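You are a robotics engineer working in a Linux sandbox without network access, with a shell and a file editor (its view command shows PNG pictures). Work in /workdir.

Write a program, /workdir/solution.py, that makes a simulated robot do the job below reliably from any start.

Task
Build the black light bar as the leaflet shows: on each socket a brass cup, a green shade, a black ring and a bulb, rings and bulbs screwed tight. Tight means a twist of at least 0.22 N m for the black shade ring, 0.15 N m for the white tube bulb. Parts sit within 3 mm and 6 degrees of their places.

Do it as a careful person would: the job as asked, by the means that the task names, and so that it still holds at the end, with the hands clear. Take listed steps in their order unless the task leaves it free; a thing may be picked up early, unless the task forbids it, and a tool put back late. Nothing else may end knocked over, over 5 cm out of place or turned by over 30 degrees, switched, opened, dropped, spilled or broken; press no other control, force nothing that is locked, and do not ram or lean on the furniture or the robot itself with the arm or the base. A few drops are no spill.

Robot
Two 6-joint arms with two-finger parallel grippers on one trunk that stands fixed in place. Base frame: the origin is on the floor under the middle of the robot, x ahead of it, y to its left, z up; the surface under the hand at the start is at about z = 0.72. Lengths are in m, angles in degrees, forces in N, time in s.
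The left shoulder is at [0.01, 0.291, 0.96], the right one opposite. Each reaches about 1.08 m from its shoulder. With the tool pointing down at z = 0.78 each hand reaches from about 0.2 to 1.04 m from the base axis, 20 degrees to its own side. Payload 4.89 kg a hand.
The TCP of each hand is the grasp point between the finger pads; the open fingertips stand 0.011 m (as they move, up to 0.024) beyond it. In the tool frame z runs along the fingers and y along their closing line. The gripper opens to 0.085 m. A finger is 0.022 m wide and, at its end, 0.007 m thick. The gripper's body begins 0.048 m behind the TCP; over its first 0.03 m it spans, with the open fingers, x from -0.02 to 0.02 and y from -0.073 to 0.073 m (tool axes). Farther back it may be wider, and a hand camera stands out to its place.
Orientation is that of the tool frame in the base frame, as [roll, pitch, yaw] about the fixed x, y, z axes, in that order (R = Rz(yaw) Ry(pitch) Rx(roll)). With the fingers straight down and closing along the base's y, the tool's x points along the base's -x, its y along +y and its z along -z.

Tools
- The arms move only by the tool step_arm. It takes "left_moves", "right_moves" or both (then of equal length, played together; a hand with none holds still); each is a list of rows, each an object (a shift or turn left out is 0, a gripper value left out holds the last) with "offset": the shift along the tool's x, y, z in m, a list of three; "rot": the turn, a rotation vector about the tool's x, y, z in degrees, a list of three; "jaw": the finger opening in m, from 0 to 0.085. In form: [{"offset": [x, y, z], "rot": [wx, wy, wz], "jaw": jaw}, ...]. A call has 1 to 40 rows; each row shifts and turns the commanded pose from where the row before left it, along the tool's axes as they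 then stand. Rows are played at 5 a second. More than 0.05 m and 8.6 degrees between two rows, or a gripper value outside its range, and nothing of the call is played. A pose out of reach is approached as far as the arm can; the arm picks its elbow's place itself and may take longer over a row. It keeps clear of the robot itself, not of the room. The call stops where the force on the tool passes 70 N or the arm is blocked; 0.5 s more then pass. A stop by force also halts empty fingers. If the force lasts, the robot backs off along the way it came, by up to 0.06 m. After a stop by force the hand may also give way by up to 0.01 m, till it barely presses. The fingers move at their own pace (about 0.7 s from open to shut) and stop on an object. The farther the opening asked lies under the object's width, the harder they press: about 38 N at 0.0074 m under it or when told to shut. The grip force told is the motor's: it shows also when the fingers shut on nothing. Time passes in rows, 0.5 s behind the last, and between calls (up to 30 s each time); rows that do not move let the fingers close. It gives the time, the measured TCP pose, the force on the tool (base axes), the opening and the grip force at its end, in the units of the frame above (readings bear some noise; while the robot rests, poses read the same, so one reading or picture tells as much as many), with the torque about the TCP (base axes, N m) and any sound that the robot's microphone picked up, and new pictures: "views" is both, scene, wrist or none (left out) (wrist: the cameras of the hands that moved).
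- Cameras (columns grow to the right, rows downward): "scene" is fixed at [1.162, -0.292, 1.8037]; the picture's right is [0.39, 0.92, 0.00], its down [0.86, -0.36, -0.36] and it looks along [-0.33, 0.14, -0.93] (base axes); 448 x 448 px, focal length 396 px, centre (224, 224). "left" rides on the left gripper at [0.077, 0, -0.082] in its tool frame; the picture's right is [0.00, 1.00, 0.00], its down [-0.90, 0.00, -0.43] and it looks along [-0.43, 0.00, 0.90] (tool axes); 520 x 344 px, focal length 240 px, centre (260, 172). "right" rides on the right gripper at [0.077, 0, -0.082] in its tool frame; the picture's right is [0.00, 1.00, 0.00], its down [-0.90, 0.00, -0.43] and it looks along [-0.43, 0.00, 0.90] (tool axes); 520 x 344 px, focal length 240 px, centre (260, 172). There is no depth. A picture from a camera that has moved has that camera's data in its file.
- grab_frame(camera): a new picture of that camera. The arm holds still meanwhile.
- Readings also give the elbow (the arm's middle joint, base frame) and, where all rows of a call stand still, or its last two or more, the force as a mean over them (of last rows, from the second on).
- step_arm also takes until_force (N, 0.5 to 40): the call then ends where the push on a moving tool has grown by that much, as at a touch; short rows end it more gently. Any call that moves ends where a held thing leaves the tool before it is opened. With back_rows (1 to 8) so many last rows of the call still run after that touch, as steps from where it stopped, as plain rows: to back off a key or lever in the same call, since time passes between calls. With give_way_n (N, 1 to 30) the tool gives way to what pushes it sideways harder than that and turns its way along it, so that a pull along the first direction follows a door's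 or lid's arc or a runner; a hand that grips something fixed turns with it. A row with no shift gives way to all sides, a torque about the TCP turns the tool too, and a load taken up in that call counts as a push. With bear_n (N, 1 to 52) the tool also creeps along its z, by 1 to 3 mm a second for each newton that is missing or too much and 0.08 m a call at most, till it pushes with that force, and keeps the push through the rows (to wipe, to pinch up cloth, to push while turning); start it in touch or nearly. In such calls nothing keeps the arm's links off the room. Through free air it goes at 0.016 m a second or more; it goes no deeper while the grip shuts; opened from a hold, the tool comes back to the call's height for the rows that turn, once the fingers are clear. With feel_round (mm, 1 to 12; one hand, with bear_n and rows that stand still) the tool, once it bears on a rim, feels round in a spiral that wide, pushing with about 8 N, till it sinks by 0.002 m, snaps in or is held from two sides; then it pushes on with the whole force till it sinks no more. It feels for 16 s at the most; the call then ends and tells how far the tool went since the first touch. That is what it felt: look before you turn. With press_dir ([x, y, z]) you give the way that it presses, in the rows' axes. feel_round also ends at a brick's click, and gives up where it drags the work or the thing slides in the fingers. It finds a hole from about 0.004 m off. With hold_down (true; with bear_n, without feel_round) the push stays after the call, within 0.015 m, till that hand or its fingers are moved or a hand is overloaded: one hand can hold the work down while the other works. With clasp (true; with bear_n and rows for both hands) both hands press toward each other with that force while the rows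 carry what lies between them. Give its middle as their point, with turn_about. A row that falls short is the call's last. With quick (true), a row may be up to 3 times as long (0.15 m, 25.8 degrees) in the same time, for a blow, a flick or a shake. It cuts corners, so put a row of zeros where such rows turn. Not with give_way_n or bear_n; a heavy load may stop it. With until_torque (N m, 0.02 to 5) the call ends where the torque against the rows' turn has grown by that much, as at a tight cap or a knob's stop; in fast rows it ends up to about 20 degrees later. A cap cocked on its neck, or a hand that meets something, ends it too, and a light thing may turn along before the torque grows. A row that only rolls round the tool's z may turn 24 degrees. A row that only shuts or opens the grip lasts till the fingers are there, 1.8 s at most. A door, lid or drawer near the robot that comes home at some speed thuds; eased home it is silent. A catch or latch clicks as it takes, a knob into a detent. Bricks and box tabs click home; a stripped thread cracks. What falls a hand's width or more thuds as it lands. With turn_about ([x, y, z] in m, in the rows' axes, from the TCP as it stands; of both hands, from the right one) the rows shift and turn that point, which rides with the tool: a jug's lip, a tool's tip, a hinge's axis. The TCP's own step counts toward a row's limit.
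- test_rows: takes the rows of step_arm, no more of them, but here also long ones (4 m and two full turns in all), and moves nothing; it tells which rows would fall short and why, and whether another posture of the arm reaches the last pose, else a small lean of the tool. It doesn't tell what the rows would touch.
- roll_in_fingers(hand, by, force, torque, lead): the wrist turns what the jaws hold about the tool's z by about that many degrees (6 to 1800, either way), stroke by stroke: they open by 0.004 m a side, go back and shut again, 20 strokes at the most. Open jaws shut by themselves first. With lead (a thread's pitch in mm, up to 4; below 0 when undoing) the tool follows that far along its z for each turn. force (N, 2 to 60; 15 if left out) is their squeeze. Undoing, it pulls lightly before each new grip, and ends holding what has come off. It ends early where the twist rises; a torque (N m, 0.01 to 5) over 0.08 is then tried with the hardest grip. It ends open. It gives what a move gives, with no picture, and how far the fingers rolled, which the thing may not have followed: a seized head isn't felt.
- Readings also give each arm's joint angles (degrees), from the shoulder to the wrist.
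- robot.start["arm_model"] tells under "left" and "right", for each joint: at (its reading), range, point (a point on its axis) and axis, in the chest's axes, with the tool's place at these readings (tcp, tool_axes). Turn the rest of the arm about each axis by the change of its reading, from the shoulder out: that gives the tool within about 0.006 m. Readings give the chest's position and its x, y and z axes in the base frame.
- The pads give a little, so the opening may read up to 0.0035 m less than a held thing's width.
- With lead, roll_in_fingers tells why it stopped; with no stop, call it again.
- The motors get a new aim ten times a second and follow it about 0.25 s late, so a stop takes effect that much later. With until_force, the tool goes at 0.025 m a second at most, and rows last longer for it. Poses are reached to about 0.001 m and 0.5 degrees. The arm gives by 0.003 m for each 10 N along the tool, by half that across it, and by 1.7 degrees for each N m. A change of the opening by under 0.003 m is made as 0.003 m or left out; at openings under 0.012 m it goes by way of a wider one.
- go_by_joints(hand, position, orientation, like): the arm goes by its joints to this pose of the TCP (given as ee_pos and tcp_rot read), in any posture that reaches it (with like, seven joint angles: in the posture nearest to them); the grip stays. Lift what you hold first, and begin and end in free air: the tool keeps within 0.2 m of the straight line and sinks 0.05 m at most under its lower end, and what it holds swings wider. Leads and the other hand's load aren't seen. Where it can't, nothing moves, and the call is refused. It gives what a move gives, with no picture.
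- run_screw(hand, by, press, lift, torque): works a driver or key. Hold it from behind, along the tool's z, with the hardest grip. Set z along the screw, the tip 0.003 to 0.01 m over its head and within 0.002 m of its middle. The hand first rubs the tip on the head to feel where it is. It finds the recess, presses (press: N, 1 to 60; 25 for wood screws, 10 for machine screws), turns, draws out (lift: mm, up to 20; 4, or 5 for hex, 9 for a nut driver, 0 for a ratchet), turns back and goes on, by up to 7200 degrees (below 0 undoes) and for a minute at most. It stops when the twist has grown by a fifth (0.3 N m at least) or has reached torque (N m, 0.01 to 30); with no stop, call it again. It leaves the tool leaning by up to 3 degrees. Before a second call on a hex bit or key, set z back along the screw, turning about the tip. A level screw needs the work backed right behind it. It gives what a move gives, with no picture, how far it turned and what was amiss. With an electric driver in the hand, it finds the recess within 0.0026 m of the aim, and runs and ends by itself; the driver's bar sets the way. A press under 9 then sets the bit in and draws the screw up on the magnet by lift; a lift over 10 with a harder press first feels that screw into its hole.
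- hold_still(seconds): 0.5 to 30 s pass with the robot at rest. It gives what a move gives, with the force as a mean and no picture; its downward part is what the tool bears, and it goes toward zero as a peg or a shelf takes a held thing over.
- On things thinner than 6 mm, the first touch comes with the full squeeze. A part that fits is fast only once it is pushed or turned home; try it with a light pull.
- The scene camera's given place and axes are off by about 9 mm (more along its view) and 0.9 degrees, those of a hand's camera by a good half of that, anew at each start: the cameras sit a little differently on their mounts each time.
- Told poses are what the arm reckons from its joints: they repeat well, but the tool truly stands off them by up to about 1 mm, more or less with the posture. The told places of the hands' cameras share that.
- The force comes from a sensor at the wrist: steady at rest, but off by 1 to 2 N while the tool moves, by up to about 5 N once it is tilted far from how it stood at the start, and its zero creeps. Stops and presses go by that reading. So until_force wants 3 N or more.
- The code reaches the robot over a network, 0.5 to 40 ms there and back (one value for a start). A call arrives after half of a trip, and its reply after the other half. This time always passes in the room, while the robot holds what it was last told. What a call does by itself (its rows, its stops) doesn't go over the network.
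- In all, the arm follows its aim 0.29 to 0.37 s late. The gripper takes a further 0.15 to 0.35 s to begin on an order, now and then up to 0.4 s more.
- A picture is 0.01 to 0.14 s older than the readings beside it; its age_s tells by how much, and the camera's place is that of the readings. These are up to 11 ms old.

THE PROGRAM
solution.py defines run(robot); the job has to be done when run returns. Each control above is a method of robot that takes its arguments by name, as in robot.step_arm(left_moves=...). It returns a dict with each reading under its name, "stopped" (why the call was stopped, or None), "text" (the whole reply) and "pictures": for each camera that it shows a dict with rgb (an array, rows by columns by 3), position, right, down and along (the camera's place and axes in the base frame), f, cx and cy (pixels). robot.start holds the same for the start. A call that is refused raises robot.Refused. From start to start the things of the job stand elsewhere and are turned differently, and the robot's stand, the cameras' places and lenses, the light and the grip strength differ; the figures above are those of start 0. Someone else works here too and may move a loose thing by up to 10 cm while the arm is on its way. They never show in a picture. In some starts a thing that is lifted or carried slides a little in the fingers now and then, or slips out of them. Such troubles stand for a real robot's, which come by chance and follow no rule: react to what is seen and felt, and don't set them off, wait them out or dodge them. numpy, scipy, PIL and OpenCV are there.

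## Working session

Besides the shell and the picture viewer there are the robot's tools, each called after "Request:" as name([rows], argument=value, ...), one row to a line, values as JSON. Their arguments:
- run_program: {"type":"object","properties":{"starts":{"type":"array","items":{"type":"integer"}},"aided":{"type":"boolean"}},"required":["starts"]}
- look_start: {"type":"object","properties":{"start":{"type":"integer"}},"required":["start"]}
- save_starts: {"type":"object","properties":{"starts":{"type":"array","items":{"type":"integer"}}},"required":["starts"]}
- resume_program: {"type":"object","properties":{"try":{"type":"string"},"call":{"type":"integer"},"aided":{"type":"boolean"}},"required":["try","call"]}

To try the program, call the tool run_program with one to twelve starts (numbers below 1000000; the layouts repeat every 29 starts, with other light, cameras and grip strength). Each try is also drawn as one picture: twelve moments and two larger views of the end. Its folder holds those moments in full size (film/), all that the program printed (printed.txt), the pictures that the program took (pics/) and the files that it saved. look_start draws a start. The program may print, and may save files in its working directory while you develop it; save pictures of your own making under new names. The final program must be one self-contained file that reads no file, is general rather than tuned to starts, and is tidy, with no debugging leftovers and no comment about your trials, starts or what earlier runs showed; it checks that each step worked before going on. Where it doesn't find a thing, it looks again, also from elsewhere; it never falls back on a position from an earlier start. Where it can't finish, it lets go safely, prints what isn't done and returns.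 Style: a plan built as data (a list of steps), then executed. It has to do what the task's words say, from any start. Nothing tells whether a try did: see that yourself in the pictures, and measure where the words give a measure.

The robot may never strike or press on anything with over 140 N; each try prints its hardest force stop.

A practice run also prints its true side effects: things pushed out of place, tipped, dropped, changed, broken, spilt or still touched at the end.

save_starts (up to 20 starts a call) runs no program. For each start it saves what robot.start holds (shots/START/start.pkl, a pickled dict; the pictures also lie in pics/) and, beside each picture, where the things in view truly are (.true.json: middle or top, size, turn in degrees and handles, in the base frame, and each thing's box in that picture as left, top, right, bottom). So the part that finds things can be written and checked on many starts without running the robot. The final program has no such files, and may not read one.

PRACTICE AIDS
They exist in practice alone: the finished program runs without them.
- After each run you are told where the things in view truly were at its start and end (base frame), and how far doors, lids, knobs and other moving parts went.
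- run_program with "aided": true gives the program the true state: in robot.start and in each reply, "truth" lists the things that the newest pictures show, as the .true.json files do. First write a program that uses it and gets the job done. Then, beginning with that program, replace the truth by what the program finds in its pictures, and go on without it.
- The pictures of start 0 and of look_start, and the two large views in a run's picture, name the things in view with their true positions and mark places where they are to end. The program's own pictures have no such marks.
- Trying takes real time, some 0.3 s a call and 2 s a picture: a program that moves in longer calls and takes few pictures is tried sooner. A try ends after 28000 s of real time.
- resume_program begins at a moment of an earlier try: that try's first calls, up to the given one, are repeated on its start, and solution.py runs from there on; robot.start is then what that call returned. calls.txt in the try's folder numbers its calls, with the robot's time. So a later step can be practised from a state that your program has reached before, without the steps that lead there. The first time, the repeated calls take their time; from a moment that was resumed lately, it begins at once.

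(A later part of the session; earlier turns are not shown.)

```bash
cd /workdir && cat src/d_vision.py src/e_hand.py
```

```text
# -------------------------------------------------------------------------- vision

# Agreements between a thing and a picture: worth a closer look, there, well fitted, and beyond doubt.
LIKELY, SEEN, GOOD, SURE = 0.36, 0.48, 0.62, 0.74
SIGHT = 0.95    # the depth up to which things are sought in a picture


@dataclass(eq=False)
class Mount:
    """How a camera truly sits, in the frame in which it is told to sit."""
    pose: np.ndarray

    @property
    def middle(self):
        return np.zeros(3)


class Match(NamedTuple):
    """Edge points of a thing, in its own frame, and the lines in a picture on which they were seen."""
    view: "View"
    thing: Thing
    points: np.ndarray
    pixels: np.ndarray
    normals: np.ndarray
    weights: np.ndarray

    def misses(self):
        return ((self.view.pixels(place(self.thing.pose, self.points)) - self.pixels) * self.normals).sum(1)


class View:
    """A picture, the camera that took it, and balls round the parts of the robot that may be in the way."""

    def __init__(self, picture, mount, shields):
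        self.told = frame(np.stack([picture[name] for name in ("right", "down", "along")], 1), picture["position"])
        self.mount, self.shields = mount, shields
        self.focal, self.centre = picture["f"], np.array([picture["cx"], picture["cy"]]) - 0.5
        self.rgb = cv2.GaussianBlur(np.asarray(picture["rgb"], np.float32), (0, 0), 0.6)

    @property
    def pose(self):
        return self.told @ self.mount.pose

    @property
    def eye(self):
        return self.pose[:3, 3]

    def pixels(self, points):
        seen = local(self.pose, points)
        return seen[..., :2] / np.maximum(seen[..., 2:], 1e-3) * self.focal + self.centre

    def scale(self, point):
        """Pixels to the metre at a point."""
        return self.focal / max(local(self.pose, point)[2], 0.03)

    def sample(self, image, pixels):
        return cv2.remap(image, pixels.astype(np.float32), None, cv2.INTER_LINEAR, borderMode=cv2.BORDER_REPLICATE)

    def frames(self, pixels):
        return ((pixels > 2) & (pixels < np.array(self.rgb.shape[1::-1]) - 3)).all(-1)

    def shows(self, points, things, margin=-0.0004):
        """Which points are in the picture and hidden neither by the robot nor by one of the things."""
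        free = self.frames(self.pixels(points))
        away = np.linalg.norm(points - self.eye, axis=1)
        rays = (points - self.eye) / away[:, None]
        for centres, radii, solid in [(*self.shields, None)] + [(t.middle[None], KINDS[t.kind].size, t) for t in things]:
            along = rays @ (centres - self.eye).T
            beside = ((centres - self.eye) ** 2).sum(1) - along ** 2
            if solid is None:
                free &= ~((beside < (radii + margin) ** 2) & (along > 0) & (along < away[:, None])).any(1)
                continue
            crossing = np.flatnonzero(free & (beside[:, 0] < (radii + margin) ** 2) & (along[:, 0] - radii < away))
            depths = np.minimum(along[crossing] + np.linspace(-radii, radii, 90), away[crossing, None] - 0.002)
            free[crossing] = solid.distance(self.eye + depths[..., None] * rays[crossing, None]).min(1) > margin
        return free

    def edges(self, thing, things):
        edges = thing.edges(self.eye)
        return edges.only(self.shows(edges.points, {thing, *things}))

    def share(self, thing, things):
        """The share of a thing's edges that the picture has in it."""
        return len(self.edges(thing, things).points) / len(thing.edges(self.eye).points)

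    def match(self, thing, things, reach):
        """Seek each visible edge point of a thing this many pixels to either side of where it should be."""
        points, runs, outs, cues = self.edges(thing, things)
        if not len(points):
            return Match(self, thing, points, np.zeros((0, 2)), np.zeros((0, 2)), np.zeros(0))
        pixels = self.pixels(points)
        normals = unit(self.pixels(points + 1e-4 * runs) - pixels)[:, ::-1] * (1, -1)
        normals *= np.sign(((self.pixels(points + 1e-4 * outs) - pixels) * normals).sum(1))[:, None]
        offsets = np.arange(-reach - 1.5, reach + 1.6, 0.5)
        across = pixels[:, None] + offsets[:, None] * normals[:, None]
        profile = sum(self.sample(self.rgb, across + side * normals[:, None, ::-1] * (1, -1)) for side in (-1, 0, 1)) / 3
        step = (profile[:, :-4] - profile[:, 4:]) / (profile.mean((1, 2), keepdims=True) + 12)
        step = np.where(cues.any(1)[:, None], np.einsum("nmc,nc->nm", step, cues), np.abs(step).mean(2))
        before, here, after, offsets = step[:, :-2], step[:, 1:-1], step[:, 2:], offsets[3:-3]
        peaks = np.where((here >= before) & (here > after), here, 0)
        best = np.arange(len(points)), (np.tanh(peaks / 0.4) * np.exp(-(offsets / reach) ** 2 / 2)).argmax(1)
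        fine = (before - after)[best] / np.minimum(4 * (before + after - 2 * here)[best], -1e-6)
        found = pixels + (offsets[best[1]] + np.clip(fine, -0.25, 0.25))[:, None] * normals
        weights = np.clip((peaks[best] - 0.03) / 0.12, 0, 1)
        return Match(self, thing, local(thing.pose, points), found, normals, weights)

    def agreement(self, thing, things, least=0.25):
        """The share of a thing's visible edges that the picture bears out; lower where less than the least share shows."""
        if thing.dim:
            return float(self.likeness(thing, things, np.zeros((1, 3)))[0])
        match = self.match(thing, things, 2)
        slack = max(0.8, 0.0009 * self.scale(thing.middle))
        borne = np.minimum(2 * match.weights, 1) * np.exp(-(match.misses() / slack) ** 2 / 2)
        return float(borne.sum() / max(len(borne), least * len(thing.edges(self.eye).points)))

    def shading(self, thing):
        """Points on and around a black thing, and how dark each is, as a log, for three amounts of gloss on its top."""
        size, ahead = KINDS[thing.kind].size, unit(thing.middle - self.eye)
        disc = patch((0, 0), 1.5 * size, size / 8)
        disc = disc[np.linalg.norm(disc, axis=1) < 1.5 * size]
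        rays = unit(place(shift(thing.middle) @ swing(Z, ahead), disc) - self.eye)
        depths = np.linalg.norm(thing.middle - self.eye) + np.linspace(-size, size, 60)
        along = self.eye + depths[:, None] * rays[:, None]
        inside = thing.distance(along) < 0.0003
        hit, surface = inside.any(1), along[np.arange(len(rays)), inside.argmax(1)]
        lit = hit & (thing.distance(surface + 0.002 * Z) > 0.0007)
        ground = self.eye + rays * (TABLE - self.eye[2]) / np.minimum(rays[:, 2:], -0.1)
        beside = np.maximum(np.linalg.norm((ground - thing.middle)[:, :2], axis=1) - 0.8 * size, 0)
        shade = np.where(hit, 1.5, 0.75 * np.exp(-beside / 0.008))
        return np.where(hit[:, None], surface, ground), np.where(lit[:, None], (0.1, 0.35, 0.7), shade[:, None])

    def likeness(self, thing, things, offsets, thin=1):
        """How much the picture is like the shading of a black thing that is shifted by each of the offsets, from 0 to 1."""
        points, tones = (column[::thin] for column in self.shading(thing))
        if things:
            shown = self.shows(points, [other for other in things if other is not thing], 0.006)
            if shown.mean() < 0.4 or not (tones[shown, -1] > 0.4).any():
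                return np.zeros(len(offsets))
            points, tones = points[shown], tones[shown]
        pixels = self.pixels(points + offsets[:, None])
        logs = np.log(self.sample(self.rgb, pixels) + 8)
        slopes = np.linalg.qr(np.c_[np.ones(len(tones)), pixels[0]])[0]
        light, shades = (rows - rows @ slopes @ slopes.T for rows in (logs.mean(2), tones.T))
        contrast = -light @ shades.T / (shades ** 2).sum(1)
        explained = ((unit(light) @ unit(shades).T) ** 2 * np.clip(contrast / 0.5, 0, 1)).max(1)
        warmth = (logs[..., 0] - logs[..., 2])[:, tones[:, -1] > 0.4].mean(1)
        return explained * np.clip((0.3 - warmth) / 0.15, 0, 1) * self.frames(pixels).mean(1)

    def search(self, kind, rests, spots, count):
        """The poses, each a resting pose shifted to one of the spots, at which a thing's edges stand out most."""
        sort = KINDS[kind]
        middles = spots + place(rests[0], sort.middle * Z)
        spots = spots[self.shows(middles, []) & (local(self.pose, middles)[:, 2] < SIGHT)]
        if not len(spots):
            return []
        span = np.linalg.norm(self.eye - (spots.mean(0) + TABLE * Z))
        logs = np.log(cv2.GaussianBlur(self.rgb, (0, 0), max(0.3, 0.3 * sort.grid * self.focal / span)) + 12)
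        tiles = np.unique(np.floor((spots - spots.min(0)) / (0.2 * span)), axis=0, return_inverse=True)[1].ravel()
        scores = np.zeros((len(spots), len(rests)))
        for tile, (index, rest) in product(range(tiles.max() + 1), enumerate(rests)):
            group = spots[tiles == tile]
            thing = Thing(kind, shift(group.mean(0)) @ rest)
            if thing.dim:
                scores[tiles == tile, index] = self.likeness(thing, [], group - group.mean(0), thin=3)
                continue
            edges = thing.edges(self.eye)
            edges = edges.only(np.linspace(0, len(edges.points) - 1, 48).astype(int))
            inner, outer = (self.pixels(edges.points + side * sort.grid * edges.outs + (group - group.mean(0))[:, None])
                            for side in (-0.8, 0.8))
            step = self.sample(logs, inner) - self.sample(logs, outer)
            step = np.where(edges.cues.any(1), np.einsum("snc,nc->sn", step, edges.cues), np.abs(step.sum(2)) / 5)
            scores[tiles == tile, index] = (np.tanh(step / 0.2) * self.frames(outer)).mean(1)
        poses, best = [], scores.max(1)
        while len(poses) < count and best.max() > 0.1:
            spot = best.argmax()
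            poses.append(shift(spots[spot]) @ rests[scores[spot].argmax()])
            best[np.linalg.norm(spots - spots[spot], axis=1) < 0.5 * sort.size] = 0
        return poses


class Freedom(NamedTuple):
    """How far something may be off: along and about three axes, in metres and degrees."""
    shifts: tuple
    turns: tuple
    axes: np.ndarray = np.eye(3)


ON_TABLE = Freedom((0.02, 0.02, 0.0001), (0.03, 0.03, 15))
ROUGHLY = Freedom((0.02, 0.02, 0.02), (0.03, 0.03, 15))
NEARLY_FIXED = Freedom((0.004, 0.004, 0.0001), (0.03, 0.03, 0.3))
IN_BLOCK = Freedom((0.003, 0.003, 0.0001), (1, 1, 0.1))
ON_SOCKET = Freedom((0.002, 0.002, 0.01), (4, 4, 0.1))
ANYHOW = Freedom((0.01, 0.01, 0.01), (15, 15, 15))
HAND_CAMERA = Freedom((0.006, 0.006, 0.006), (0.6, 0.6, 0.6))


class Fit:
    """Moves things and camera mounts, within their freedom, until they agree with the edges in pictures."""

    def __init__(self, freedoms):
        self.freedoms = freedoms
        self.slots = {body: slice(6 * index, 6 * index + 6) for index, body in enumerate(freedoms)}
        self.starts = {body: (body.pose, body.middle) for body in freedoms}
        self.spread = np.concatenate([np.r_[f.shifts, np.radians(f.turns)] for f in freedoms.values()])
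        self.state = np.zeros(len(self.spread))

    def slopes(self, match):
        """How the misses of a match change with the state."""
        view, thing = match.view, match.thing
        points = place(thing.pose, match.points)
        seen = local(view.pose, points)
        pull = np.c_[match.normals, -(match.normals * seen[:, :2]).sum(1) / seen[:, 2]] * view.focal / seen[:, 2:]
        slopes = np.zeros((len(points), len(self.state)))
        for body, arms, pulls in ((view.mount, seen, -pull), (thing, points - thing.middle, pull @ view.pose[:3, :3].T)):
            if body in self.slots:
                axes = self.freedoms[body].axes
                slopes[:, self.slots[body]] = np.c_[pulls @ axes, np.cross(arms, pulls) @ axes]
        return slopes * self.spread

    def solve(self, matches, slack):
        """Settle on these matches; one that misses by much more than slack pixels counts for little."""
        for _ in range(4):
            stiffness, load = np.eye(len(self.state)), -self.state
            for match in matches:
                misses, slopes = match.misses(), self.slopes(match)
                weighted = slopes.T * match.weights / (1 + (misses / slack) ** 2)
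                stiffness, load = stiffness + weighted @ slopes, load - weighted @ misses
            self.state = self.state + np.linalg.solve(stiffness, load)
            for body, (pose, middle) in self.starts.items():
                offset, spin = (self.state * self.spread)[self.slots[body]].reshape(2, 3) @ self.freedoms[body].axes.T
                body.pose = shift(offset) @ about(middle, frame(Rotation.from_rotvec(spin).as_matrix())) @ pose

    def run(self, pairs, things, reach):
        """Match and solve in turn on pairs of a view and a thing, from this reach in metres down to a pixel or two."""
        for share in (1.0, 0.6, 0.3, 0.15, 0.0):
            reaches = [max(2.0, np.ceil(share * reach * view.scale(thing.middle))) for view, thing in pairs]
            matches = [view.match(thing, things, pixels) for (view, thing), pixels in zip(pairs, reaches)]
            self.solve(matches, max(reaches) / 4)


def witnesses(views, thing, others):
    """The few views that show the most of a thing, and show it largest."""
    worth = {view: view.share(thing, others) ** 2 * view.scale(thing.middle) for view in views}
    return [view for view in sorted(views, key=worth.get, reverse=True)[:3] if worth[view] >= 0.4 * max(worth.values())]


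def accord(views, thing, others, least=0.25):
    return np.mean([view.agreement(thing, others, least) for view in views])


def snap(views, thing, others, freedom, reach):
    """Move a thing to where the views show it, if that is within reach."""
    if thing.dim:
        for step in (reach / 2, reach / 6, reach / 18):
            offsets = patch((0, 0), 2 * step, step)
            likeness = sum(view.likeness(thing, others, offsets) for view in views)
            thing.pose = shift(offsets[likeness.argmax()] * (likeness.max() > 0)) @ thing.pose
    if not thing.dim or thing.axis[2] < 0.8 or views[0].scale(thing.middle) > 600:
        Fit({thing: freedom}).run([(view, thing) for view in views], others, reach / 3 if thing.dim else reach)


def locate(views, thing, others, freedom, motions, least=0.25, enough=GOOD, toll=0):
    """Fit a thing from where it should be and, till it fits well enough, from after each of these motions.

    Returns the best agreement, less a toll for each metre moved, and its pose; the thing itself stays as it is."""
    best, views = (0.0, thing.pose), witnesses(views, thing, others)
    for motion in [np.eye(4), *motions]:
        if best[0] < enough:
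            trial = Thing(thing.kind, motion @ thing.pose)
            snap(views, trial, others, freedom, 0.004)
            merit = accord(views, trial, others, least) - toll * gap(thing.pose, trial.pose)[0]
            best = max(best, (merit, trial.pose), key=lambda pair: pair[0])
    return best


def nudges(*distances):
    """Level shifts to all sides by each of these distances."""
    return shift([way * distance for distance in distances
                  for way in spokes(np.linspace(0, 2 * np.pi, round(distance / 0.001), endpoint=False))])


def patch(centre, half, step):
    """A square grid of spots on the floor plan."""
    axes = [np.arange(middle - reach, middle + reach + 1e-9, step) for middle, reach in zip(centre[:2], np.broadcast_to(half, 2))]
    return np.stack(np.meshgrid(*axes, [0.0]), -1).reshape(-1, 3)


def overlaps(thing, others):
    if thing.kind not in PARTS:
        return any(other.distance(thing.middle) < 0.01 for other in others)
    centres, radii = thing.balls()
    if thing.kind == "bulb" and thing.axis[2] > 0.8:
        others = [other for other in others if other.kind != "block"]
    return any((other.distance(centres) - 0.3 * radii).min() < 0 or
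               np.linalg.norm(other.middle - thing.middle) < 0.02 for other in others)


def distinct(found):
    """Of things with their agreements, the likeliest first, without those that a likelier one leaves no room for."""
    kept = []
    for agreement, thing in sorted(found, key=lambda pair: -pair[0]):
        if not overlaps(thing, [other for _, other in kept]):
            kept.append((agreement, thing))
    return kept


def candidates(views, kind, rests, spots, known, count):
    """Up to count things of a kind that the views may show on these spots, each with its agreement."""
    found = []
    for view in views:
        for pose in view.search(kind, rests, spots, count + 4):
            thing = Thing(kind, pose)
            if not any(agreement > GOOD and np.linalg.norm(other.middle - thing.middle) < 0.02 for agreement, other in found):
                best = witnesses(views, thing, known)
                snap(best, thing, known, ON_TABLE, 1.5 * KINDS[kind].grid)
                if not overlaps(thing, known):
                    found = distinct(found + [(accord(best, thing, known, 0.6), thing)])
        if sum(agreement > GOOD + 0.04 for agreement, _ in found) >= count:
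            break
    return found[:count]


# --------------------------------------------------------------------------- motion

class Rig:
    """The robot's controls and its latest readings."""

    def __init__(self, robot):
        self.robot, self.readings = robot, dict(robot.start)

    def call(self, control, **arguments):
        try:
            reply = getattr(self.robot, control)(**arguments)
        except self.robot.Refused as refusal:
            raise Trouble(f"{control} was refused: {refusal}") from None
        self.readings.update(reply)
        return reply


def eased(length, stride):
    """Shares of a way at which to put rows so that the hand gathers and loses speed gently."""
    times = np.linspace(0, 1, int(1.5 * length / stride + 2.5 * min(length / stride, 1)) + 2)[1:]
    return times ** 2 * (3 - 2 * times)


def between(start, end, shares):
    spin = Rotation.from_matrix(start[:3, :3].T @ end[:3, :3]).as_rotvec()
    axes = start[:3, :3] @ Rotation.from_rotvec(np.outer(shares, spin)).as_matrix()
    return frame(axes, start[:3, 3] + np.outer(shares, end[:3, 3] - start[:3, 3]))


class Hand:
    """One arm and its gripper: where they are, what they hold, and their moves."""

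    STILL = {"offset": [0.0, 0.0, 0.0]}
    TURN_AS_LENGTH = 0.0055   # a degree of turn counts as this much way when rows are spaced

    def __init__(self, rig, room, arm):
        self.rig, self.room, self.arm, self.side = rig, room, arm, arm.side
        self.mount = Mount(np.eye(4))
        self.view = self.camera = None                  # the last view, and the camera's pose in the tool frame
        self.held = self.hold = self.grasp = None       # a part, the tool's pose in its frame, and the grasp

    def reading(self, name):
        return np.array(self.rig.readings[f"{self.side}_{name}"], float)

    @property
    def pose(self):
        return frame(Rotation.from_euler("xyz", self.reading("tcp_rot"), degrees=True).as_matrix(), self.reading("ee_pos"))

    @property
    def joints(self):
        return self.arm.joints(self.pose)

    @property
    def opening(self):
        return min(float(self.reading("opening")), 0.085)

    def balls(self):
        """Balls round the hand and what it holds, in the tool frame."""
        balls = hand_balls(self.opening)
        if self.held:
            centres, radii = Thing(self.held.kind, np.linalg.inv(self.hold)).balls()
            balls = np.r_[balls, np.c_[centres, radii, np.zeros_like(radii)]]
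        return balls

    def play(self, rows, **options):
        """Play rows; returns the last reply, whose stop, if any, is the caller's to judge."""
        for first in range(0, len(rows), 40):
            reply = self.rig.call("step_arm", **{f"{self.side}_moves": rows[first:first + 40]}, **options)
            if reply["stopped"]:
                break
        if self.held:
            self.held.pose = self.pose @ np.linalg.inv(self.hold)
            if "left the tool" in (reply["stopped"] or "") or abs(self.opening - self.grasp.width) > GRIP_SLACK:
                lost, self.held = self.held, None
                self.room.things.remove(lost)
                raise Trouble(f"the {lost.kind} slipped out of the {self.side} hand")
        return reply

    def follow(self, poses, **options):
        steps = np.linalg.inv(np.r_[self.pose[None], poses[:-1]]) @ poses
        spins = Rotation.from_matrix(steps[:, :3, :3]).as_rotvec(degrees=True)
        reply = self.play([{"offset": step[:3, 3].tolist(), "rot": spin.tolist()} for step, spin in zip(steps, spins)], **options)
        if reply["stopped"] and not options:
            raise Trouble(f"the {self.side} arm stopped: {reply['stopped']}")
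        return reply

    def line(self, goal, stride=0.015):
        """Go straight to a pose through free air."""
        length, turned = gap(self.pose, goal)
        self.follow(between(self.pose, goal, eased(length + turned * self.TURN_AS_LENGTH, stride)))

    def feel(self, goal, force):
        """Go slowly and straight toward a pose; returns whether something was touched on the way."""
        count = int(gap(self.pose, goal)[0] / 0.003) + 1
        return bool(self.follow(between(self.pose, goal, np.arange(1, count + 1) / count), until_force=force)["stopped"])

    def sweep(self, way):
        """Go through joint postures, coming to rest at each."""
        for start, end in zip(way, way[1:]):
            shares = np.linspace(0, 1, 25)
            tools = self.arm.tool(start + shares[:, None] * (end - start))
            gone = np.r_[0, np.cumsum([max(length, turned * self.TURN_AS_LENGTH) for length, turned in map(gap, tools, tools[1:])])]
            if gone[-1] > 1e-4:
                shares = np.interp(eased(gone[-1], 0.028 if self.held else 0.04) * gone[-1], gone, shares)
                self.follow(self.arm.tool(start + shares[:, None] * (end - start)))

    def travel(self, goal):
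        """Go to a pose by a way that is clear of everything."""
        try:
            self.sweep(self.room.route(self.arm, self.joints, self.arm.joints(goal), self.balls(), (self.held,)))
            length, turned = gap(self.pose, goal)
            if length > 0.01 or turned > 3:
                raise Trouble(f"the {self.side} arm fell short by {length * 1000:.0f} mm and {turned:.0f} degrees")
        except Trouble:
            self.room.hitches.append(goal)
            raise

    def reach_down(self, goal, thing):
        """Lower the open fingers round a part, ready to stop at a touch."""
        if self.feel(goal, 7):
            if gap(self.pose, goal)[0] > 0.003:
                self.room.hitches.append(goal)
                raise Trouble(f"the hand met something on the way down to the {thing.kind}")
            self.line(shift(0.001 * way_out(goal)) @ self.pose)

    def park(self):
        if np.abs(self.joints - Arm.PARKED).max() > 2:
            self.travel(self.arm.tool(Arm.PARKED))

    def set_jaw(self, opening):
        if abs(opening - self.opening) > 0.001:
            self.play([{"jaw": float(np.clip(opening, 0, 0.085))}] + [self.STILL] * 4)

    def grip(self, thing, grasp, pick):
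        """Shut the fingers firmly on a part and make sure that it is between them."""
        self.set_jaw(grasp.width - 0.014)
        if abs(self.opening - grasp.width) > GRIP_SLACK:
            found = self.opening
            self.set_jaw(grasp.opening)
            raise Trouble(f"the fingers found {found * 1000:.0f} mm where the {thing.kind} should be")
        off_centre = local(self.pose, pick[:3, 3])[1]
        thing.pose = shift(-off_centre * self.pose[:3, 1]) @ thing.pose
        self.held, self.hold, self.grasp = thing, np.linalg.inv(thing.pose) @ self.pose, grasp

    def release(self, opening):
        self.held = None
        self.set_jaw(opening)

    def shields(self, tool):
        """Balls round what may hide things from the camera: the gripper, its own arm and the other arm."""
        balls = hand_balls(self.opening)
        balls = balls[balls[:, 0] < 0.04]
        own = [column[:Arm.LONG_LINKS] for column in self.arm.balls(self.arm.joints(tool), balls)[:2]]
        pieces = (place(tool, balls[:, :3]), balls[:, 3] + 0.0015), own, self.room.idle[self.side]
        return [np.concatenate(column) for column in zip(*pieces)]

    def look(self):
        picture = self.play([self.STILL] * 2, views="wrist")["pictures"][self.side]
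        self.view = View(picture, self.mount, self.shields(self.pose))
        self.camera = np.linalg.inv(self.pose) @ self.view.told
        return self.view

    def sight(self, tool):
        """The geometry of the view that the camera would have with the tool at this pose."""
        view = copy(self.view)
        view.told, view.shields = tool @ self.camera, self.shields(tool)
        return view

    def back_off(self):
        """Rise from wherever the fingers are to where they are over everything on the table."""
        poses = shift(np.arange(0.005, 0.17, 0.005)[:, None] * way_out(self.pose)) @ self.pose
        poses = poses[(poses[:, 2, 3] < TABLE + 0.2) & np.logical_and.accumulate(self.arm.in_range(self.arm.joints(poses)))]
        if len(poses):
            self.line(poses[-1], 0.008)


def make_way(hands, worker):
    """Only one arm is over the table at a time."""
    for hand in hands:
        if hand is not worker:
            hand.park()
```

```bash
cd /workdir && cat src/f_survey.py
```

```text
# ---------------------------------------------------------------- finding the things

WORK_AREA = (0.7, 0.0), (0.45, 0.8)         # middle and half size of the floor plan that the arms can reach
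# Where the right hand looks from, higher than anything on the table: its place, yaw and pitch. The left one mirrors it.
LOOKOUTS = (((0.45, -0.3, 1.3), 45, -20), ((0.55, -0.3, 1.3), 90, 0), ((0.65, -0.4, 1.18), 45, 20), ((0.65, -0.15, 1.3), 0, -20))


def find_bar(view, centre, half):
    """The bar is where three sockets stand in a row. Returns its agreement and the bar as it appears."""
    spots = patch(centre, half, KINDS["socket"].grid)
    sockets = [thing.pose[:3, 3] for _, thing in candidates([view], "socket", [STANDING], spots, [], 8)]
    found = []
    for a, b in combinations(sockets, 2):
        steps = np.linalg.norm(b - a) / (SOCKETS[1] - SOCKETS[0])
        for middle in [(a + b) / 2] if abs(steps - 2) < 0.15 else [a, b] if abs(steps - 1) < 0.08 else []:
            bar = Thing("bar", shift(middle) @ turn(Z, np.degrees(np.arctan2(*(b - a)[1::-1]))))
            Fit({bar: ROUGHLY}).run([(view, bar)], [], 0.006)
            found.append((view.agreement(bar, [], 0.8), bar))
    return max(found, key=lambda pair: pair[0], default=(0.0, None))


def bar_sightings(views, centre, half):
    """The views that show the bar at about the same place, each with the bar as it appears there."""
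    def near(bar):
        return [(view, other) for view, other in seen if np.linalg.norm((other.middle - bar.middle)[:2]) < 0.05]

    seen = []
    for view in views:
        agreement, bar = find_bar(view, centre, half)
        if agreement > SEEN:
            seen.append((view, bar))
        if agreement > SURE:
            centre, half = bar.middle, 0.2
    return max((near(bar) for _, bar in seen), key=len, default=[])


def like_bar(apparent, bar):
    """The pose of an apparent bar, turned end for end if it runs against the known one."""
    return apparent.pose @ turn(Z, 180 * (apparent.pose[:3, 0] @ bar.pose[:3, 0] < 0))


def on_table_top(pose):
    return shift(pose[:3, 3] * (1, 1, 0)) @ STANDING @ turn(Z, np.degrees(np.arctan2(*pose[1::-1, 0])))


def find_more(views, kind, rests, spots, known, count):
    """Up to count things of a kind that the views show and that are not known yet, each with its agreement."""
    for thing in known:
        spots = spots[thing.distance(spots + place(rests[0], KINDS[kind].middle * Z)) > 0.008]
    found = candidates(views, kind, rests, spots, known, count)
    if kind == "bulb":
        for block, hole in product([thing for thing in known if thing.kind == "block"], BLOCK_HOLES):
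            bulb = Thing(kind, block.pose @ shift((hole, 0, 0.004)))
            best = witnesses(views, bulb, known)
            snap(best, bulb, known, IN_BLOCK, 0.005)
            if not overlaps(bulb, known):
                found.append((accord(best, bulb, known, 0.6), bulb))
    return distinct(found)[:count]


class TableMap:
    """Where the views show bare table, on a grid that runs along and across the bar."""

    STEP = 0.01

    def __init__(self, views, bar, things):
        self.pose = bar.pose
        self.along, self.across = np.arange(-80, 81) * self.STEP, np.arange(-70, 71) * self.STEP
        self.points = place(self.pose, np.stack(np.meshgrid(self.along, self.across, [0.0], indexing="ij"), -1)[:, :, 0])
        sample = bar.distance(self.points) < 0.12
        votes = np.zeros((2,) + sample.shape)
        for view in views:
            seen = view.shows(self.points.reshape(-1, 3), things, 0.008).reshape(sample.shape)
            colour = np.log(view.sample(cv2.GaussianBlur(view.rgb, (0, 0), 1.0), view.pixels(self.points)) + 8)
            if (seen & sample).sum() > 100:
                colour -= np.median(colour[seen & sample], axis=0)
                light = colour.mean(-1)
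                tint = np.linalg.norm(colour - light[..., None], axis=-1)
                votes += seen, seen & (tint < 0.11) & (np.abs(light) < 0.8)
        self.seen, self.bare = cells = np.array([votes[0] > 0, votes[1] > 0.7 * votes[0]])
        self.sides = [self.edge(self.across, *cells[:, np.abs(self.along) < 0.45].sum(1), way) for way in (-1, 1)]
        self.within = (self.across > self.sides[0] + 0.025) & (self.across < self.sides[1] - 0.025)
        self.ends = [self.edge(self.along, *cells[..., self.within].sum(2), way) for way in (-1, 1)]

    def edge(self, places, seen, bare, way):
        """How far one way the table is seen to go: till strip after strip shows next to nothing of it."""
        order = np.flatnonzero((places * way > 0) & (seen >= 18))[::way]
        if not len(order):
            raise Trouble("too little of the table is to be seen")
        gain = np.cumsum(np.minimum(bare[order] / seen[order] / 0.25 - 1, 1))
        going = np.logical_and.accumulate(np.maximum.accumulate(gain) - gain < 5)
        return places[order[gain[going].argmax()]] + way * self.STEP / 2

    def spots(self, step, inset):
        """Spots on the floor plan that lie this far inside the table's edges."""
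        low, high = np.array([self.ends, self.sides]).T
        return place(self.pose, patch((low + high) / 2, (high - low) / 2 - inset, step)) * (1, 1, 0)

    def open_spots(self, step):
        """Spots on the table where a part could be, which leaves out the middle of any clutter."""
        spots = self.spots(step, 0.012)
        clutter = cv2.blur((self.seen & ~self.bare).astype(np.float32), (13, 13))
        cells = np.rint((local(self.pose, spots)[:, :2] - (self.along[0], self.across[0])) / self.STEP).astype(int)
        return spots[clutter[tuple(np.clip(cells, 0, np.array(clutter.shape) - 1).T)] < 0.62]

    def bounds(self, things, free):
        """Places to keep out of: a wall where the table isn't seen to go on, and whatever else stands beyond the job.

        The free points are known to lie on this side of any wall."""
        def beyond(way, start, height):
            return Box((0.5, 2.0, height), self.pose @ shift((way * (start + 0.5), 0, 0)))

        boxes = []
        unknown = (self.seen & ~self.bare)[:, self.within].sum(1) >= 5
        unknown |= self.seen[:, self.within].mean(1) < 0.3
        for way, end in zip((-1, 1), self.ends):
            job = max(way * local(self.pose, thing.middle)[0] + min(KINDS[thing.kind].size, 0.06) for thing in things)
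            clear = min(way * self.along[unknown & (way * self.along > job + 0.02)], default=0.8) - 0.015
            if way * end < self.along[-1] - 0.06:
                boxes.append(beyond(way, max(way * end, job - 0.02, *(way * local(self.pose, free)[:, 0])) + 0.033, 2.0))
            if clear < way * end - 0.06:
                boxes += [beyond(way, clear, 0.1), beyond(way, clear + 0.17, 0.3)]
        return boxes


class Eyes:
    """Finds the things and keeps the room's record of them true."""

    def __init__(self, rig, room, hands):
        self.rig, self.room, self.hands = rig, room, hands
        self.views, self.sightings, self.phantoms = [], [], []
        self.table, self.tours = None, 0

    def tour(self):
        """Take views of the whole table from the lookouts, turned a little differently each time."""
        self.views, aside = [], (0, -12, 8)[self.tours % 3]
        self.tours += 1
        for hand in self.hands:
            make_way(self.hands, None)
            for spot, yaw, pitch in LOOKOUTS:
                tool = shift(spot * hand.arm.mirror) @ turn(Z, (yaw + aside) * hand.arm.mirror[1]) @ turn(Y, 180 + pitch)
                hand.sweep([hand.joints, hand.arm.joints(tool)])
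                self.views.append(hand.look())
            hand.sweep([hand.joints, Arm.PARKED])

    def survey(self):
        """Find the bar, the leaflet, the bulb block, the edges of the table and the parts in the views of the tour."""
        seen = bar_sightings(self.views, *WORK_AREA)
        if len(seen) < 3:
            raise Trouble("the bar is nowhere to be seen")
        self.room.things, self.sightings = [Thing("bar", on_table_top(seen[0][1].pose))], []
        self.align(seen)
        self.find_furniture("leaflet", patch(self.room.bar.middle, 0.48, KINDS["leaflet"].grid))
        self.find_furniture("block", patch(self.room.bar.middle, 0.5, KINDS["block"].grid))
        self.map_table()
        self.complete(self.views, SEEN + 0.1)
        self.map_table()

    def align(self, seen):
        """Fit the bar and the cameras' mounts to these further sightings of the bar and to the earlier ones."""
        bar = self.room.bar
        self.sightings += [view.match(Thing("bar", like_bar(apparent, bar)), [], 2)._replace(thing=bar) for view, apparent in seen]
        for hand in self.hands:
            hand.mount.pose = np.eye(4)
        fit = Fit({bar: ON_TABLE._replace(shifts=(1, 1, 1e-4)), **{hand.mount: HAND_CAMERA for hand in self.hands}})
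        for slack in (30, 5, 1):
            fit.solve(self.sightings, slack)
        fit.run([(match.view, bar) for match in self.sightings], [], 0.003)
        if np.median([match.view.agreement(bar, []) for match in self.sightings]) < SEEN:
            raise Trouble("the views of the sockets don't agree")

    def find_furniture(self, kind, spots):
        """Find the one thing of this kind anew; if the views don't show it, it is taken to be where it last was."""
        others = [thing for thing in self.room.things if thing.kind != kind]
        for agreement, thing in find_more(self.views, kind, usual_rests(kind), spots, others, 1):
            if agreement > SEEN:
                self.room.things = others + [thing]
        if not self.room.all(kind):
            raise Trouble(f"the {kind} is nowhere to be seen")

    def map_table(self):
        self.table = TableMap(self.views, self.room.bar, self.room.things)
        parked = np.concatenate([centres + side * radii[:, None] * Y for centres, radii in self.room.idle.values() for side in (-1, 1)])
        self.room.bounds = self.table.bounds(self.room.things, parked)
        self.room.spots = self.table.spots(0.02, 0.075)

    def calibrate(self, planner):
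        """Learn exactly how the hand cameras sit by looking at the sockets from close by and from several sides."""
        seen = []
        for hand in self.hands:
            views = [self.look_from(hand, tool) for tool in planner.calibration_views(hand)]
            close = bar_sightings(views, self.room.bar.middle, 0.23)
            if len(close) < 4 or np.linalg.norm((close[0][1].middle - self.room.bar.middle)[:2]) > 0.05:
                raise Trouble(f"the {hand.side} camera saw too little of the sockets")
            seen += close
        self.align(seen)
        self.room.doubt = 0.0

    def missing(self):
        return [kind for kind in ("shade", "bulb", "cup", "ring") if len(self.room.all(kind)) < len(SOCKETS)]

    def complete(self, views, least, fallen=False, near=None):
        """Add the missing parts that these views show; only a look from near by may overrule an earlier one."""
        things = self.room.things
        for kind in self.missing():
            spots = self.table.open_spots(KINDS[kind].grid)
            if near is not None:
                spots = spots[np.linalg.norm(spots[:, :2] - near[:2], axis=1) < 0.2]
            count = len(SOCKETS) - len(self.room.all(kind)) + len(self.phantoms)
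            found = find_more(views, kind, usual_rests(kind), spots, things, count)
            if fallen and kind in ("cup", "ring"):
                found += find_more(views, kind, yawed(kind, lying(kind), 180), spots, things, count)
            for agreement, thing in sorted(found, key=lambda pair: -pair[0]):
                fooled = near is None and any(np.linalg.norm(thing.middle - spot) < 0.02 for spot in self.phantoms)
                if agreement > least and kind in self.missing() and not fooled and not overlaps(thing, things):
                    things.append(thing)

    def refit(self, views, thing, least):
        """Bring a thing on the table to where the views show it, if that is near where it was; returns whether it is."""
        in_block = thing.kind == "bulb" and thing.axis[2] > 0.8
        freedom = IN_BLOCK._replace(shifts=(0.01, 0.01, 1e-4)) if in_block else ON_TABLE
        agreement, pose = locate(views, thing, self.room.without(thing), freedom, nudges(0.006, 0.012))
        if agreement > least:
            thing.pose = pose
        thing.proven |= agreement > GOOD
        return agreement > least

    def in_sight(self, views, thing):
        return any(view.share(thing, self.room.things) > 0.5 for view in views)

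    def look_from(self, hand, tool):
        make_way(self.hands, hand)
        hand.travel(tool)
        return hand.look()

    def look_round(self, view, target):
        """Refit a part and its neighbours from a close view; those that have gone are sought near by."""
        things = self.room.things
        if target.socket is not None:
            self.refit_bar([view])
        near = [thing for thing in self.room.on_table() + self.room.all("block")
                if thing is target or thing.distance(target.middle) < 0.1 and self.in_sight([view], thing)]
        for thing in near:
            if not self.refit([view], thing, SEEN if thing is target else 0.2) and thing.kind in PARTS:
                things.remove(thing)
                self.complete([view], GOOD, near=target.middle)
                if thing.kind in self.missing() and thing is target:
                    self.phantoms.append(thing.middle)
                    raise Trouble(f"a {thing.kind} is not where it was thought to be")
                if thing.kind in self.missing():
                    things.append(thing)

    def take_stock(self, planner):
        """Bring the record up to date with the views of the tour; what they show poorly or not at all is looked at closely."""
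        views = self.views
        if self.refit_bar(views) < LIKELY:
            self.seek_bar(views)
        for thing in self.room.all("leaflet") + self.room.all("block"):
            if not self.refit(views, thing, SEEN):
                self.find_furniture(thing.kind, patch(thing.middle, 0.15, KINDS[thing.kind].grid))
        for thing in self.room.on_table():
            if self.in_sight(views, thing) and not self.refit(views, thing, LIKELY):
                self.room.things.remove(thing)
        self.complete(views, SEEN + 0.1)
        self.complete(views, SEEN + 0.1, fallen=True)
        self.seek_on_sockets(planner)
        self.seek(planner)
        self.complete(views, LIKELY, fallen=True)
        if self.missing():
            raise Trouble(f"a {self.missing()[0]} is nowhere to be seen")
        self.map_table()
        for thing in self.room.on_table():
            if thing in self.room.things and not thing.proven and not (self.refit(views, thing, GOOD) and thing.proven):
                vantage = planner.vantage(self.hands, thing.middle, 0.25)
                if not vantage:
                    self.room.things.remove(thing)
                    self.phantoms.append(thing.middle)
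                    raise Trouble(f"what looks like a {thing.kind} lies out of reach")
                self.look_round(self.look_from(*vantage), thing)

    def seek(self, planner):
        for spot in sorted(self.table.spots(0.2, 0.1), key=lambda spot: np.linalg.norm(spot - self.room.bar.middle)):
            vantage = self.missing() and planner.vantage(self.hands, spot + TABLE * Z)
            if vantage:
                self.complete([self.look_from(*vantage)], SEEN + 0.1, fallen=True, near=spot)

    def seek_on_sockets(self, planner):
        for kind in self.missing():
            for socket in self.room.open_to(Thing(kind, STANDING)):
                thing = Thing(kind, self.room.seat(socket, SOCKET_TOP), socket=socket)
                if kind in self.missing():
                    self.room.things.append(thing)
                    if not self.inspect(thing, [], self.hands, planner):
                        self.room.things.remove(thing)

    def seek_bar(self, views):
        """Find the bar anew after it has been shifted."""
        seen = bar_sightings(views, self.room.bar.middle, 0.3)
        if len(seen) >= 3:
            self.room.move_bar(on_table_top(like_bar(seen[0][1], self.room.bar)))
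            self.refit_bar(views)

    def refit_bar(self, views):
        """Bring the bar, with what is on it, to where the views show it; returns the agreement."""
        bar = self.room.bar
        agreement, pose = locate(views, bar, self.room.without(bar), NEARLY_FIXED, nudges(0.005), 0.05)
        if agreement > LIKELY:
            self.room.move_bar(pose)
        return agreement

    def refit_hold(self, view, hand):
        """See how the part sits in the fingers, between which it may have slid; returns the agreement."""
        thing, axes = hand.held, hand.pose[:3, :3]
        freedom = Freedom((0.004, 0.0005, 0.004), (4 if thing.kind == "shade" else 0.7, 1.5 if thing.kind == "bulb" else 5, 0.7), axes)
        slides = shift([length * way @ axes[:, [0, 2, 1]].T for length in (0.005, 0.01) for way in spokes(np.arange(8) * np.pi / 4)])
        agreement, pose = locate([view], thing, self.room.without(thing), freedom, slides, enough=0.87, toll=8)
        if agreement > LIKELY:
            thing.pose, hand.hold = pose, np.linalg.inv(pose) @ hand.pose
        return agreement

    def seating(self, views, thing):
        """How well, and in what pose, views show a part on its socket: on the axis or, failing that, hung up askew."""
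        def fitted(pose, freedom, reach):
            trial = Thing(thing.kind, pose)
            Fit({trial: freedom}).run([(view, trial) for view in views], others, reach)
            return accord(views, trial, others), trial.pose

        part, others, top = PARTS[thing.kind], self.room.without(thing), self.room.seat(thing.socket, SOCKET_TOP)
        fits = [fitted(self.room.seat(thing.socket, height), ON_SOCKET, 0.004) for height in {part.set_down, part.home, SOCKET_TOP}]
        if max(agreement for agreement, _ in fits) < SURE and len(views) > 1 and thing.kind in ("cup", "ring"):
            for off, way in product((0.006, 0.018), spokes(np.arange(8) * np.pi / 4)):
                askew = shift(off * way) @ about(top[:3, 3], turn(np.cross(Z, way), 29)) @ top @ shift(-0.008 * Z)
                fits.append(fitted(askew, ANYHOW, 0.006))
        return max(fits, key=lambda fit: fit[0])

    def inspect(self, thing, views, hands, planner):
        """See how a part sits on its socket, from a second side if there is doubt; returns whether it is there at all."""
        agreement, pose = self.seating(views, thing) if views else (0.0, None)
        for _ in range(2 - len(views)):
            vantage = agreement < SURE and planner.vantage(hands, thing.middle, 0.2, *views)
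            if vantage:
                views = views + [self.look_from(*vantage)]
                agreement, pose = self.seating(views, thing)
        if agreement > SEEN + 0.05:
            seat = self.room.seat(thing.socket, PARTS[thing.kind].set_down)
            thing.seated = gap(seat, pose)[0] < SEAT_SLACK and angle(pose[:3, 2], Z) < 10
            thing.pose = seat if thing.seated else pose
        return agreement > SEEN + 0.05
```

```bash
cd /workdir && cat src/g_job.py
```

```text
# -------------------------------------------------------------------------- the job

class Job:
    """The steps of the job. Each checks its own result, raises Trouble if it isn't right, and may be tried again."""

    def __init__(self, robot):
        start = robot.start
        arms = [Arm(side, np.add(start["arm_model"][side]["point"][0], start["chest position"])) for side in ("left", "right")]
        self.rig, self.room = Rig(robot), Room(arms)
        self.hands = [Hand(self.rig, self.room, arm) for arm in arms]
        self.eyes, self.planner = Eyes(self.rig, self.room, self.hands), Planner(self.room)

    def hand_of(self, arm):
        """The hand of an arm, the other arm having made way for it."""
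        hand = self.hands[self.room.arms.index(arm)]
        make_way(self.hands, hand)
        return hand

    def clear_view(self):
        parked = Arm.PARKED
        for hand in self.hands:
            rise = hand.arm.tool(parked)[2, 3] - hand.pose[2, 3]
            hand.line(shift(max(rise, 0) * Z) @ hand.pose)
            hand.sweep([hand.joints, parked])

    def tour(self):
        self.eyes.tour()

    def survey(self):
        self.eyes.survey()

    def calibrate(self):
        self.eyes.calibrate(self.planner)

    def take_stock(self):
        self.eyes.take_stock(self.planner)

    def make_room(self):
        """Move the parts that would be out of reach behind the shades."""
        for _ in range(2 * len(SOCKETS)):
            move = self.planner.early_move()
            if not move:
                return
            self.carry(move)

    def fit(self, kind, count):
        """Bring parts of a kind to the sockets until this many sit there."""
        for _ in range(8):
            if len(self.room.seated(kind)) >= count:
                return
            self.carry(self.planner.next_move(kind))
        raise Trouble(f"no {kind} got to its socket")

    def screw(self, kind, count):
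        """Screw parts of a kind down until this many are tight; one whose thread doesn't take is set on anew."""
        for _ in range(5):
            self.fit(kind, count)
            slack = [thing for thing in self.room.seated(kind) if not thing.tight]
            if not slack:
                return
            self.tighten(slack[0])
        raise Trouble(f"the {kind} doesn't get tight")

    def carry(self, move):
        """Make one carry, unless a close look at the part shows that it has to be planned anew."""
        hand, before = self.hand_of(move.arm), move.thing.pose
        hand.set_jaw(move.grasp.opening)
        hand.travel(table_tracks(move.pick[None])[0, -1])
        self.eyes.look_round(hand.look(), move.thing)
        move = move.thing in self.room.things and gap(before, move.thing.pose)[0] < 0.015 and self.planner.kept(move, before)
        if move:
            self.take(hand, move)
            if move.socket is None:
                self.put_down(hand, move.drop)
            else:
                self.put_on(hand, move.socket, move.drop)

    def take(self, hand, move):
        thing, (pick, _, near, hover) = move.thing, table_tracks(move.pick[None])[0]
        hand.line(near)
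        hand.reach_down(pick, thing)
        hand.grip(thing, move.grasp, pick)
        if thing.socket is not None and not self.draw_off(hand):
            self.leave(hand, thing.socket)
            thing.seated |= thing.kind in SCREWING
            raise Trouble(f"the {thing.kind} holds fast on its socket")
        thing.socket, thing.rolled = None, 0.0
        hand.line(hover, 0.01)

    def put_down(self, hand, drop):
        """Lay the held part on the table."""
        thing = hand.held
        drop, near, _, hover = table_tracks(drop[None])[0]
        hand.travel(hover)
        hand.line(near, 0.01)
        hand.feel(shift(-0.003 * Z) @ drop, 5)
        hand.release(hand.grasp.opening)
        thing.pose = resting(thing)
        hand.line(hover, 0.01)

    def put_on(self, hand, socket, drop):
        """Set the held part on a socket, let go, and see that it sits there.

        A bulb that sinks past the mouth of the thread would only spin there, so it is taken on to another socket."""
        thing = hand.held
        while self.set_on(hand, socket, drop) < -SEAT_SLACK and thing.kind == "bulb":
            thing.refused.add(socket)
            untried = [other for other in self.room.open_to(thing) if other not in thing.refused]
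            goal = self.planner.best_socket(hand.arm, thing, hand.hold, untried)
            if not goal or not self.draw_off(hand):
                break
            socket, drop, _ = goal
        self.leave(hand, socket)

    def set_on(self, hand, socket, drop):
        """Bring the held part down on a socket by sight and by feel; returns how far over its seat it stops."""
        thing = hand.held
        for miss in (0, 0.004, -0.004):     # a part may slide unseen along the camera's line of sight
            hand.travel(self.planner.socket_view(hand, socket_tracks(thing.kind, drop[None])[0, -1], socket))
            view = hand.look()
            self.eyes.refit_hold(view, hand)
            if self.eyes.refit_bar([view]) < LIKELY:
                raise Trouble("the socket is not where it was")
            cost, drop = self.planner.set_on(hand.arm, thing, hand.hold, socket, like=drop)
            if not np.isfinite(cost):
                raise Trouble(f"the {thing.kind} has shifted too far in the fingers")
            aim = shift(miss * unit(np.cross(drop[:3, 1], Z))) @ drop
            hand.travel(socket_tracks(thing.kind, aim[None])[0, -1])
            if self.insert(hand, aim) or not self.draw_off(hand):
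                return hand.pose[2, 3] - drop[2, 3]
        raise Trouble(f"the {thing.kind} doesn't go onto its socket")

    def insert(self, hand, drop):
        """Lower the held part till it bears, feeling for the opening if it stops short; returns whether it is in."""
        depth = SOCKET_TOP - PARTS[hand.held.kind].set_down
        hand.line(shift((depth + 0.006) * Z) @ drop, 0.005)
        for force in (6, 9):
            hand.feel(shift((drop[2, 3] - 0.009 - hand.pose[2, 3]) * Z) @ hand.pose, force)
            if hand.pose[2, 3] - drop[2, 3] < 0.003:
                return True
        felt = hand.play([Hand.STILL] * 5, bear_n=8, feel_round=5, press_dir=(-hand.pose[2, :3]).tolist())["stopped"]
        short = hand.pose[2, 3] - drop[2, 3]
        hand.line(shift(0.003 * Z) @ hand.pose)     # this takes the push off
        return short < (depth - 0.005 if "held from two sides" in (felt or "") else 0.004)

    def clear_of_socket(self, hand, thing):
        """The pose over the hand's present one at which a part's foot would be well over the socket."""
        return shift(max(TABLE + SOCKET_TOP + 0.015 - thing.pose[2, 3], 0.02) * Z) @ hand.pose

    def draw_off(self, hand):
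        """Lift the held part off a socket with a pull that is too light to lift the bar; returns whether it comes."""
        return not hand.feel(self.clear_of_socket(hand, hand.held), 6)

    def leave(self, hand, socket):
        """Let go of the part on a socket and look at it. One that doesn't sit right stays loose, to be taken again."""
        thing, part = hand.held, PARTS[hand.held.kind]
        hand.release(release_opening(thing.kind))
        thing.pose, thing.socket = self.room.seat(socket, part.set_down), socket
        hand.line(self.clear_of_socket(hand, thing), 0.008)
        if not self.eyes.inspect(thing, [hand.look()], [hand], self.planner):
            self.room.things.remove(thing)
            raise Trouble(f"the {thing.kind} is not on its socket")
        if thing.pose[2, 3] < TABLE + part.set_down - SEAT_SLACK:
            self.room.note_refusal(thing)

    def tighten(self, thing):
        """Screw a part down until the twist rises. One that jams before the end of its thread is undone again."""
        part, hand = PARTS[thing.kind], self.reach_over(thing)
        fast = self.roll(hand, thing)
        jammed = fast and thing.rolled < 0.7 * part.thread
        if jammed:
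            self.rig.call("roll_in_fingers", hand=hand.side, by=-thing.rolled - 360, force=30, lead=-part.pitch)
            hand.set_jaw(part.width + 0.01)
            thing.pose = self.room.seat(thing.socket, part.set_down)
        elif not fast:
            self.room.note_refusal(thing)
        thing.tight = thing.seated = fast and not jammed
        hand.line(shift(0.044 * Z) @ hand.pose, 0.008)

    def reach_over(self, thing):
        """Put open fingers round a part on its socket from above; returns the hand."""
        arm, tool = self.planner.over_socket(thing, self.room.arms)
        hand = self.hand_of(arm)
        hand.set_jaw(PARTS[thing.kind].width + 0.01)
        hand.travel(shift(0.035 * Z) @ tool)
        self.eyes.refit_bar([hand.look()])
        _, tool = self.planner.over_socket(thing, [arm])
        hand.line(shift(0.025 * Z) @ tool, 0.008)
        hand.reach_down(tool, thing)
        return hand

    def roll(self, hand, thing):
        """Turn a part till it withstands its twist twice running; returns False if it goes on turning instead."""
        part = PARTS[thing.kind]
        for _ in range(8):
            reply = self.rig.call("roll_in_fingers", hand=hand.side, by=max(1.1 * part.thread - thing.rolled, 300),
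                                  force=18, torque=part.twist, lead=part.pitch)
            stop, rolled = reply["stopped"], reply.get("fingers rolled", 0.0)
            if stop and "torque asked for" not in stop:
                raise Trouble(f"screwing the {thing.kind} stopped: {stop}")
            thing.rolled += rolled
            thing.pose = self.room.seat(thing.socket, max(part.set_down - part.pitch * thing.rolled / 360_000, part.home))
            if stop and rolled < 40:
                return True
            if not stop and thing.rolled > 1.3 * part.thread:
                break
        return False

    def withdraw(self):
        for hand in self.hands:
            hand.park()

    def let_go(self):
        """After trouble: get the fingers clear, and lay down what they hold."""
        for hand in self.hands:
            if not hand.held:
                hand.set_jaw(min(hand.opening + 0.004, 0.085))
            hand.back_off()
            if hand.held:
                self.eyes.refit_hold(hand.look(), hand)
                self.put_down(hand, self.planner.set_down(hand.arm, hand.held, [hand.grasp._replace(pose=hand.hold), hand.grasp]))

    def recover(self):
        self.let_go()
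        self.tour()
        if self.room.doubt:
            self.survey()
        else:
            self.take_stock()


def resting(thing):
    """The pose in which a part that is let go just over the table comes to rest."""
    spot = shift(thing.middle * (1, 1, 0))
    if thing.axis[2] > 0.8:
        return spot @ STANDING
    return spot @ turn(Z, np.degrees(np.arctan2(thing.axis[1], thing.axis[0]))) @ lying(thing.kind)


class Step(NamedTuple):
    title: str
    action: object
    arguments: tuple = ()


def build_plan():
    """The leaflet's order: all cups, all shades, the rings, the bulbs."""
    plan = [Step("raise the arms", Job.clear_view),
            Step("look the table over", Job.tour),
            Step("find the bar and the parts", Job.survey),
            Step("calibrate the cameras", Job.calibrate),
            Step("make sure of every part", Job.take_stock)]
    for kind, part in PARTS.items():
        if kind == "shade":
            plan.append(Step("move the parts that the shades would shut in", Job.make_room))
        for count, which in enumerate(("first", "second", "third"), 1):
            plan.append(Step(f"put on the {which} {kind}", Job.fit, (kind, count)))
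            if part.pitch:
                plan.append(Step(f"screw the {which} {kind} tight", Job.screw, (kind, count)))
    return plan + [Step("move the hands clear", Job.withdraw)]


def attempt(job, step, tries=7):
    """Do a step, recovering from trouble between tries; returns whether it is done."""
    for number in range(tries):
        try:
            if number:
                job.recover()
            step.action(job, *step.arguments)
            return True
        except Exception as trouble:     # whatever it is, the hands must not be left as they are
            print(f"Trouble with '{step.title}': {trouble}.")
    return False


def run(robot):
    job, plan = Job(robot), build_plan()
    for index, step in enumerate(plan):
        if not attempt(job, step):
            for action in (job.let_go, job.withdraw):
                try:
                    action()
                except Exception as trouble:
                    print(f"While letting go: {trouble}.")
            print("Not done: " + "; ".join(left.title for left in plan[index:]) + ".")
            return
    print("The light bar is built.")
```

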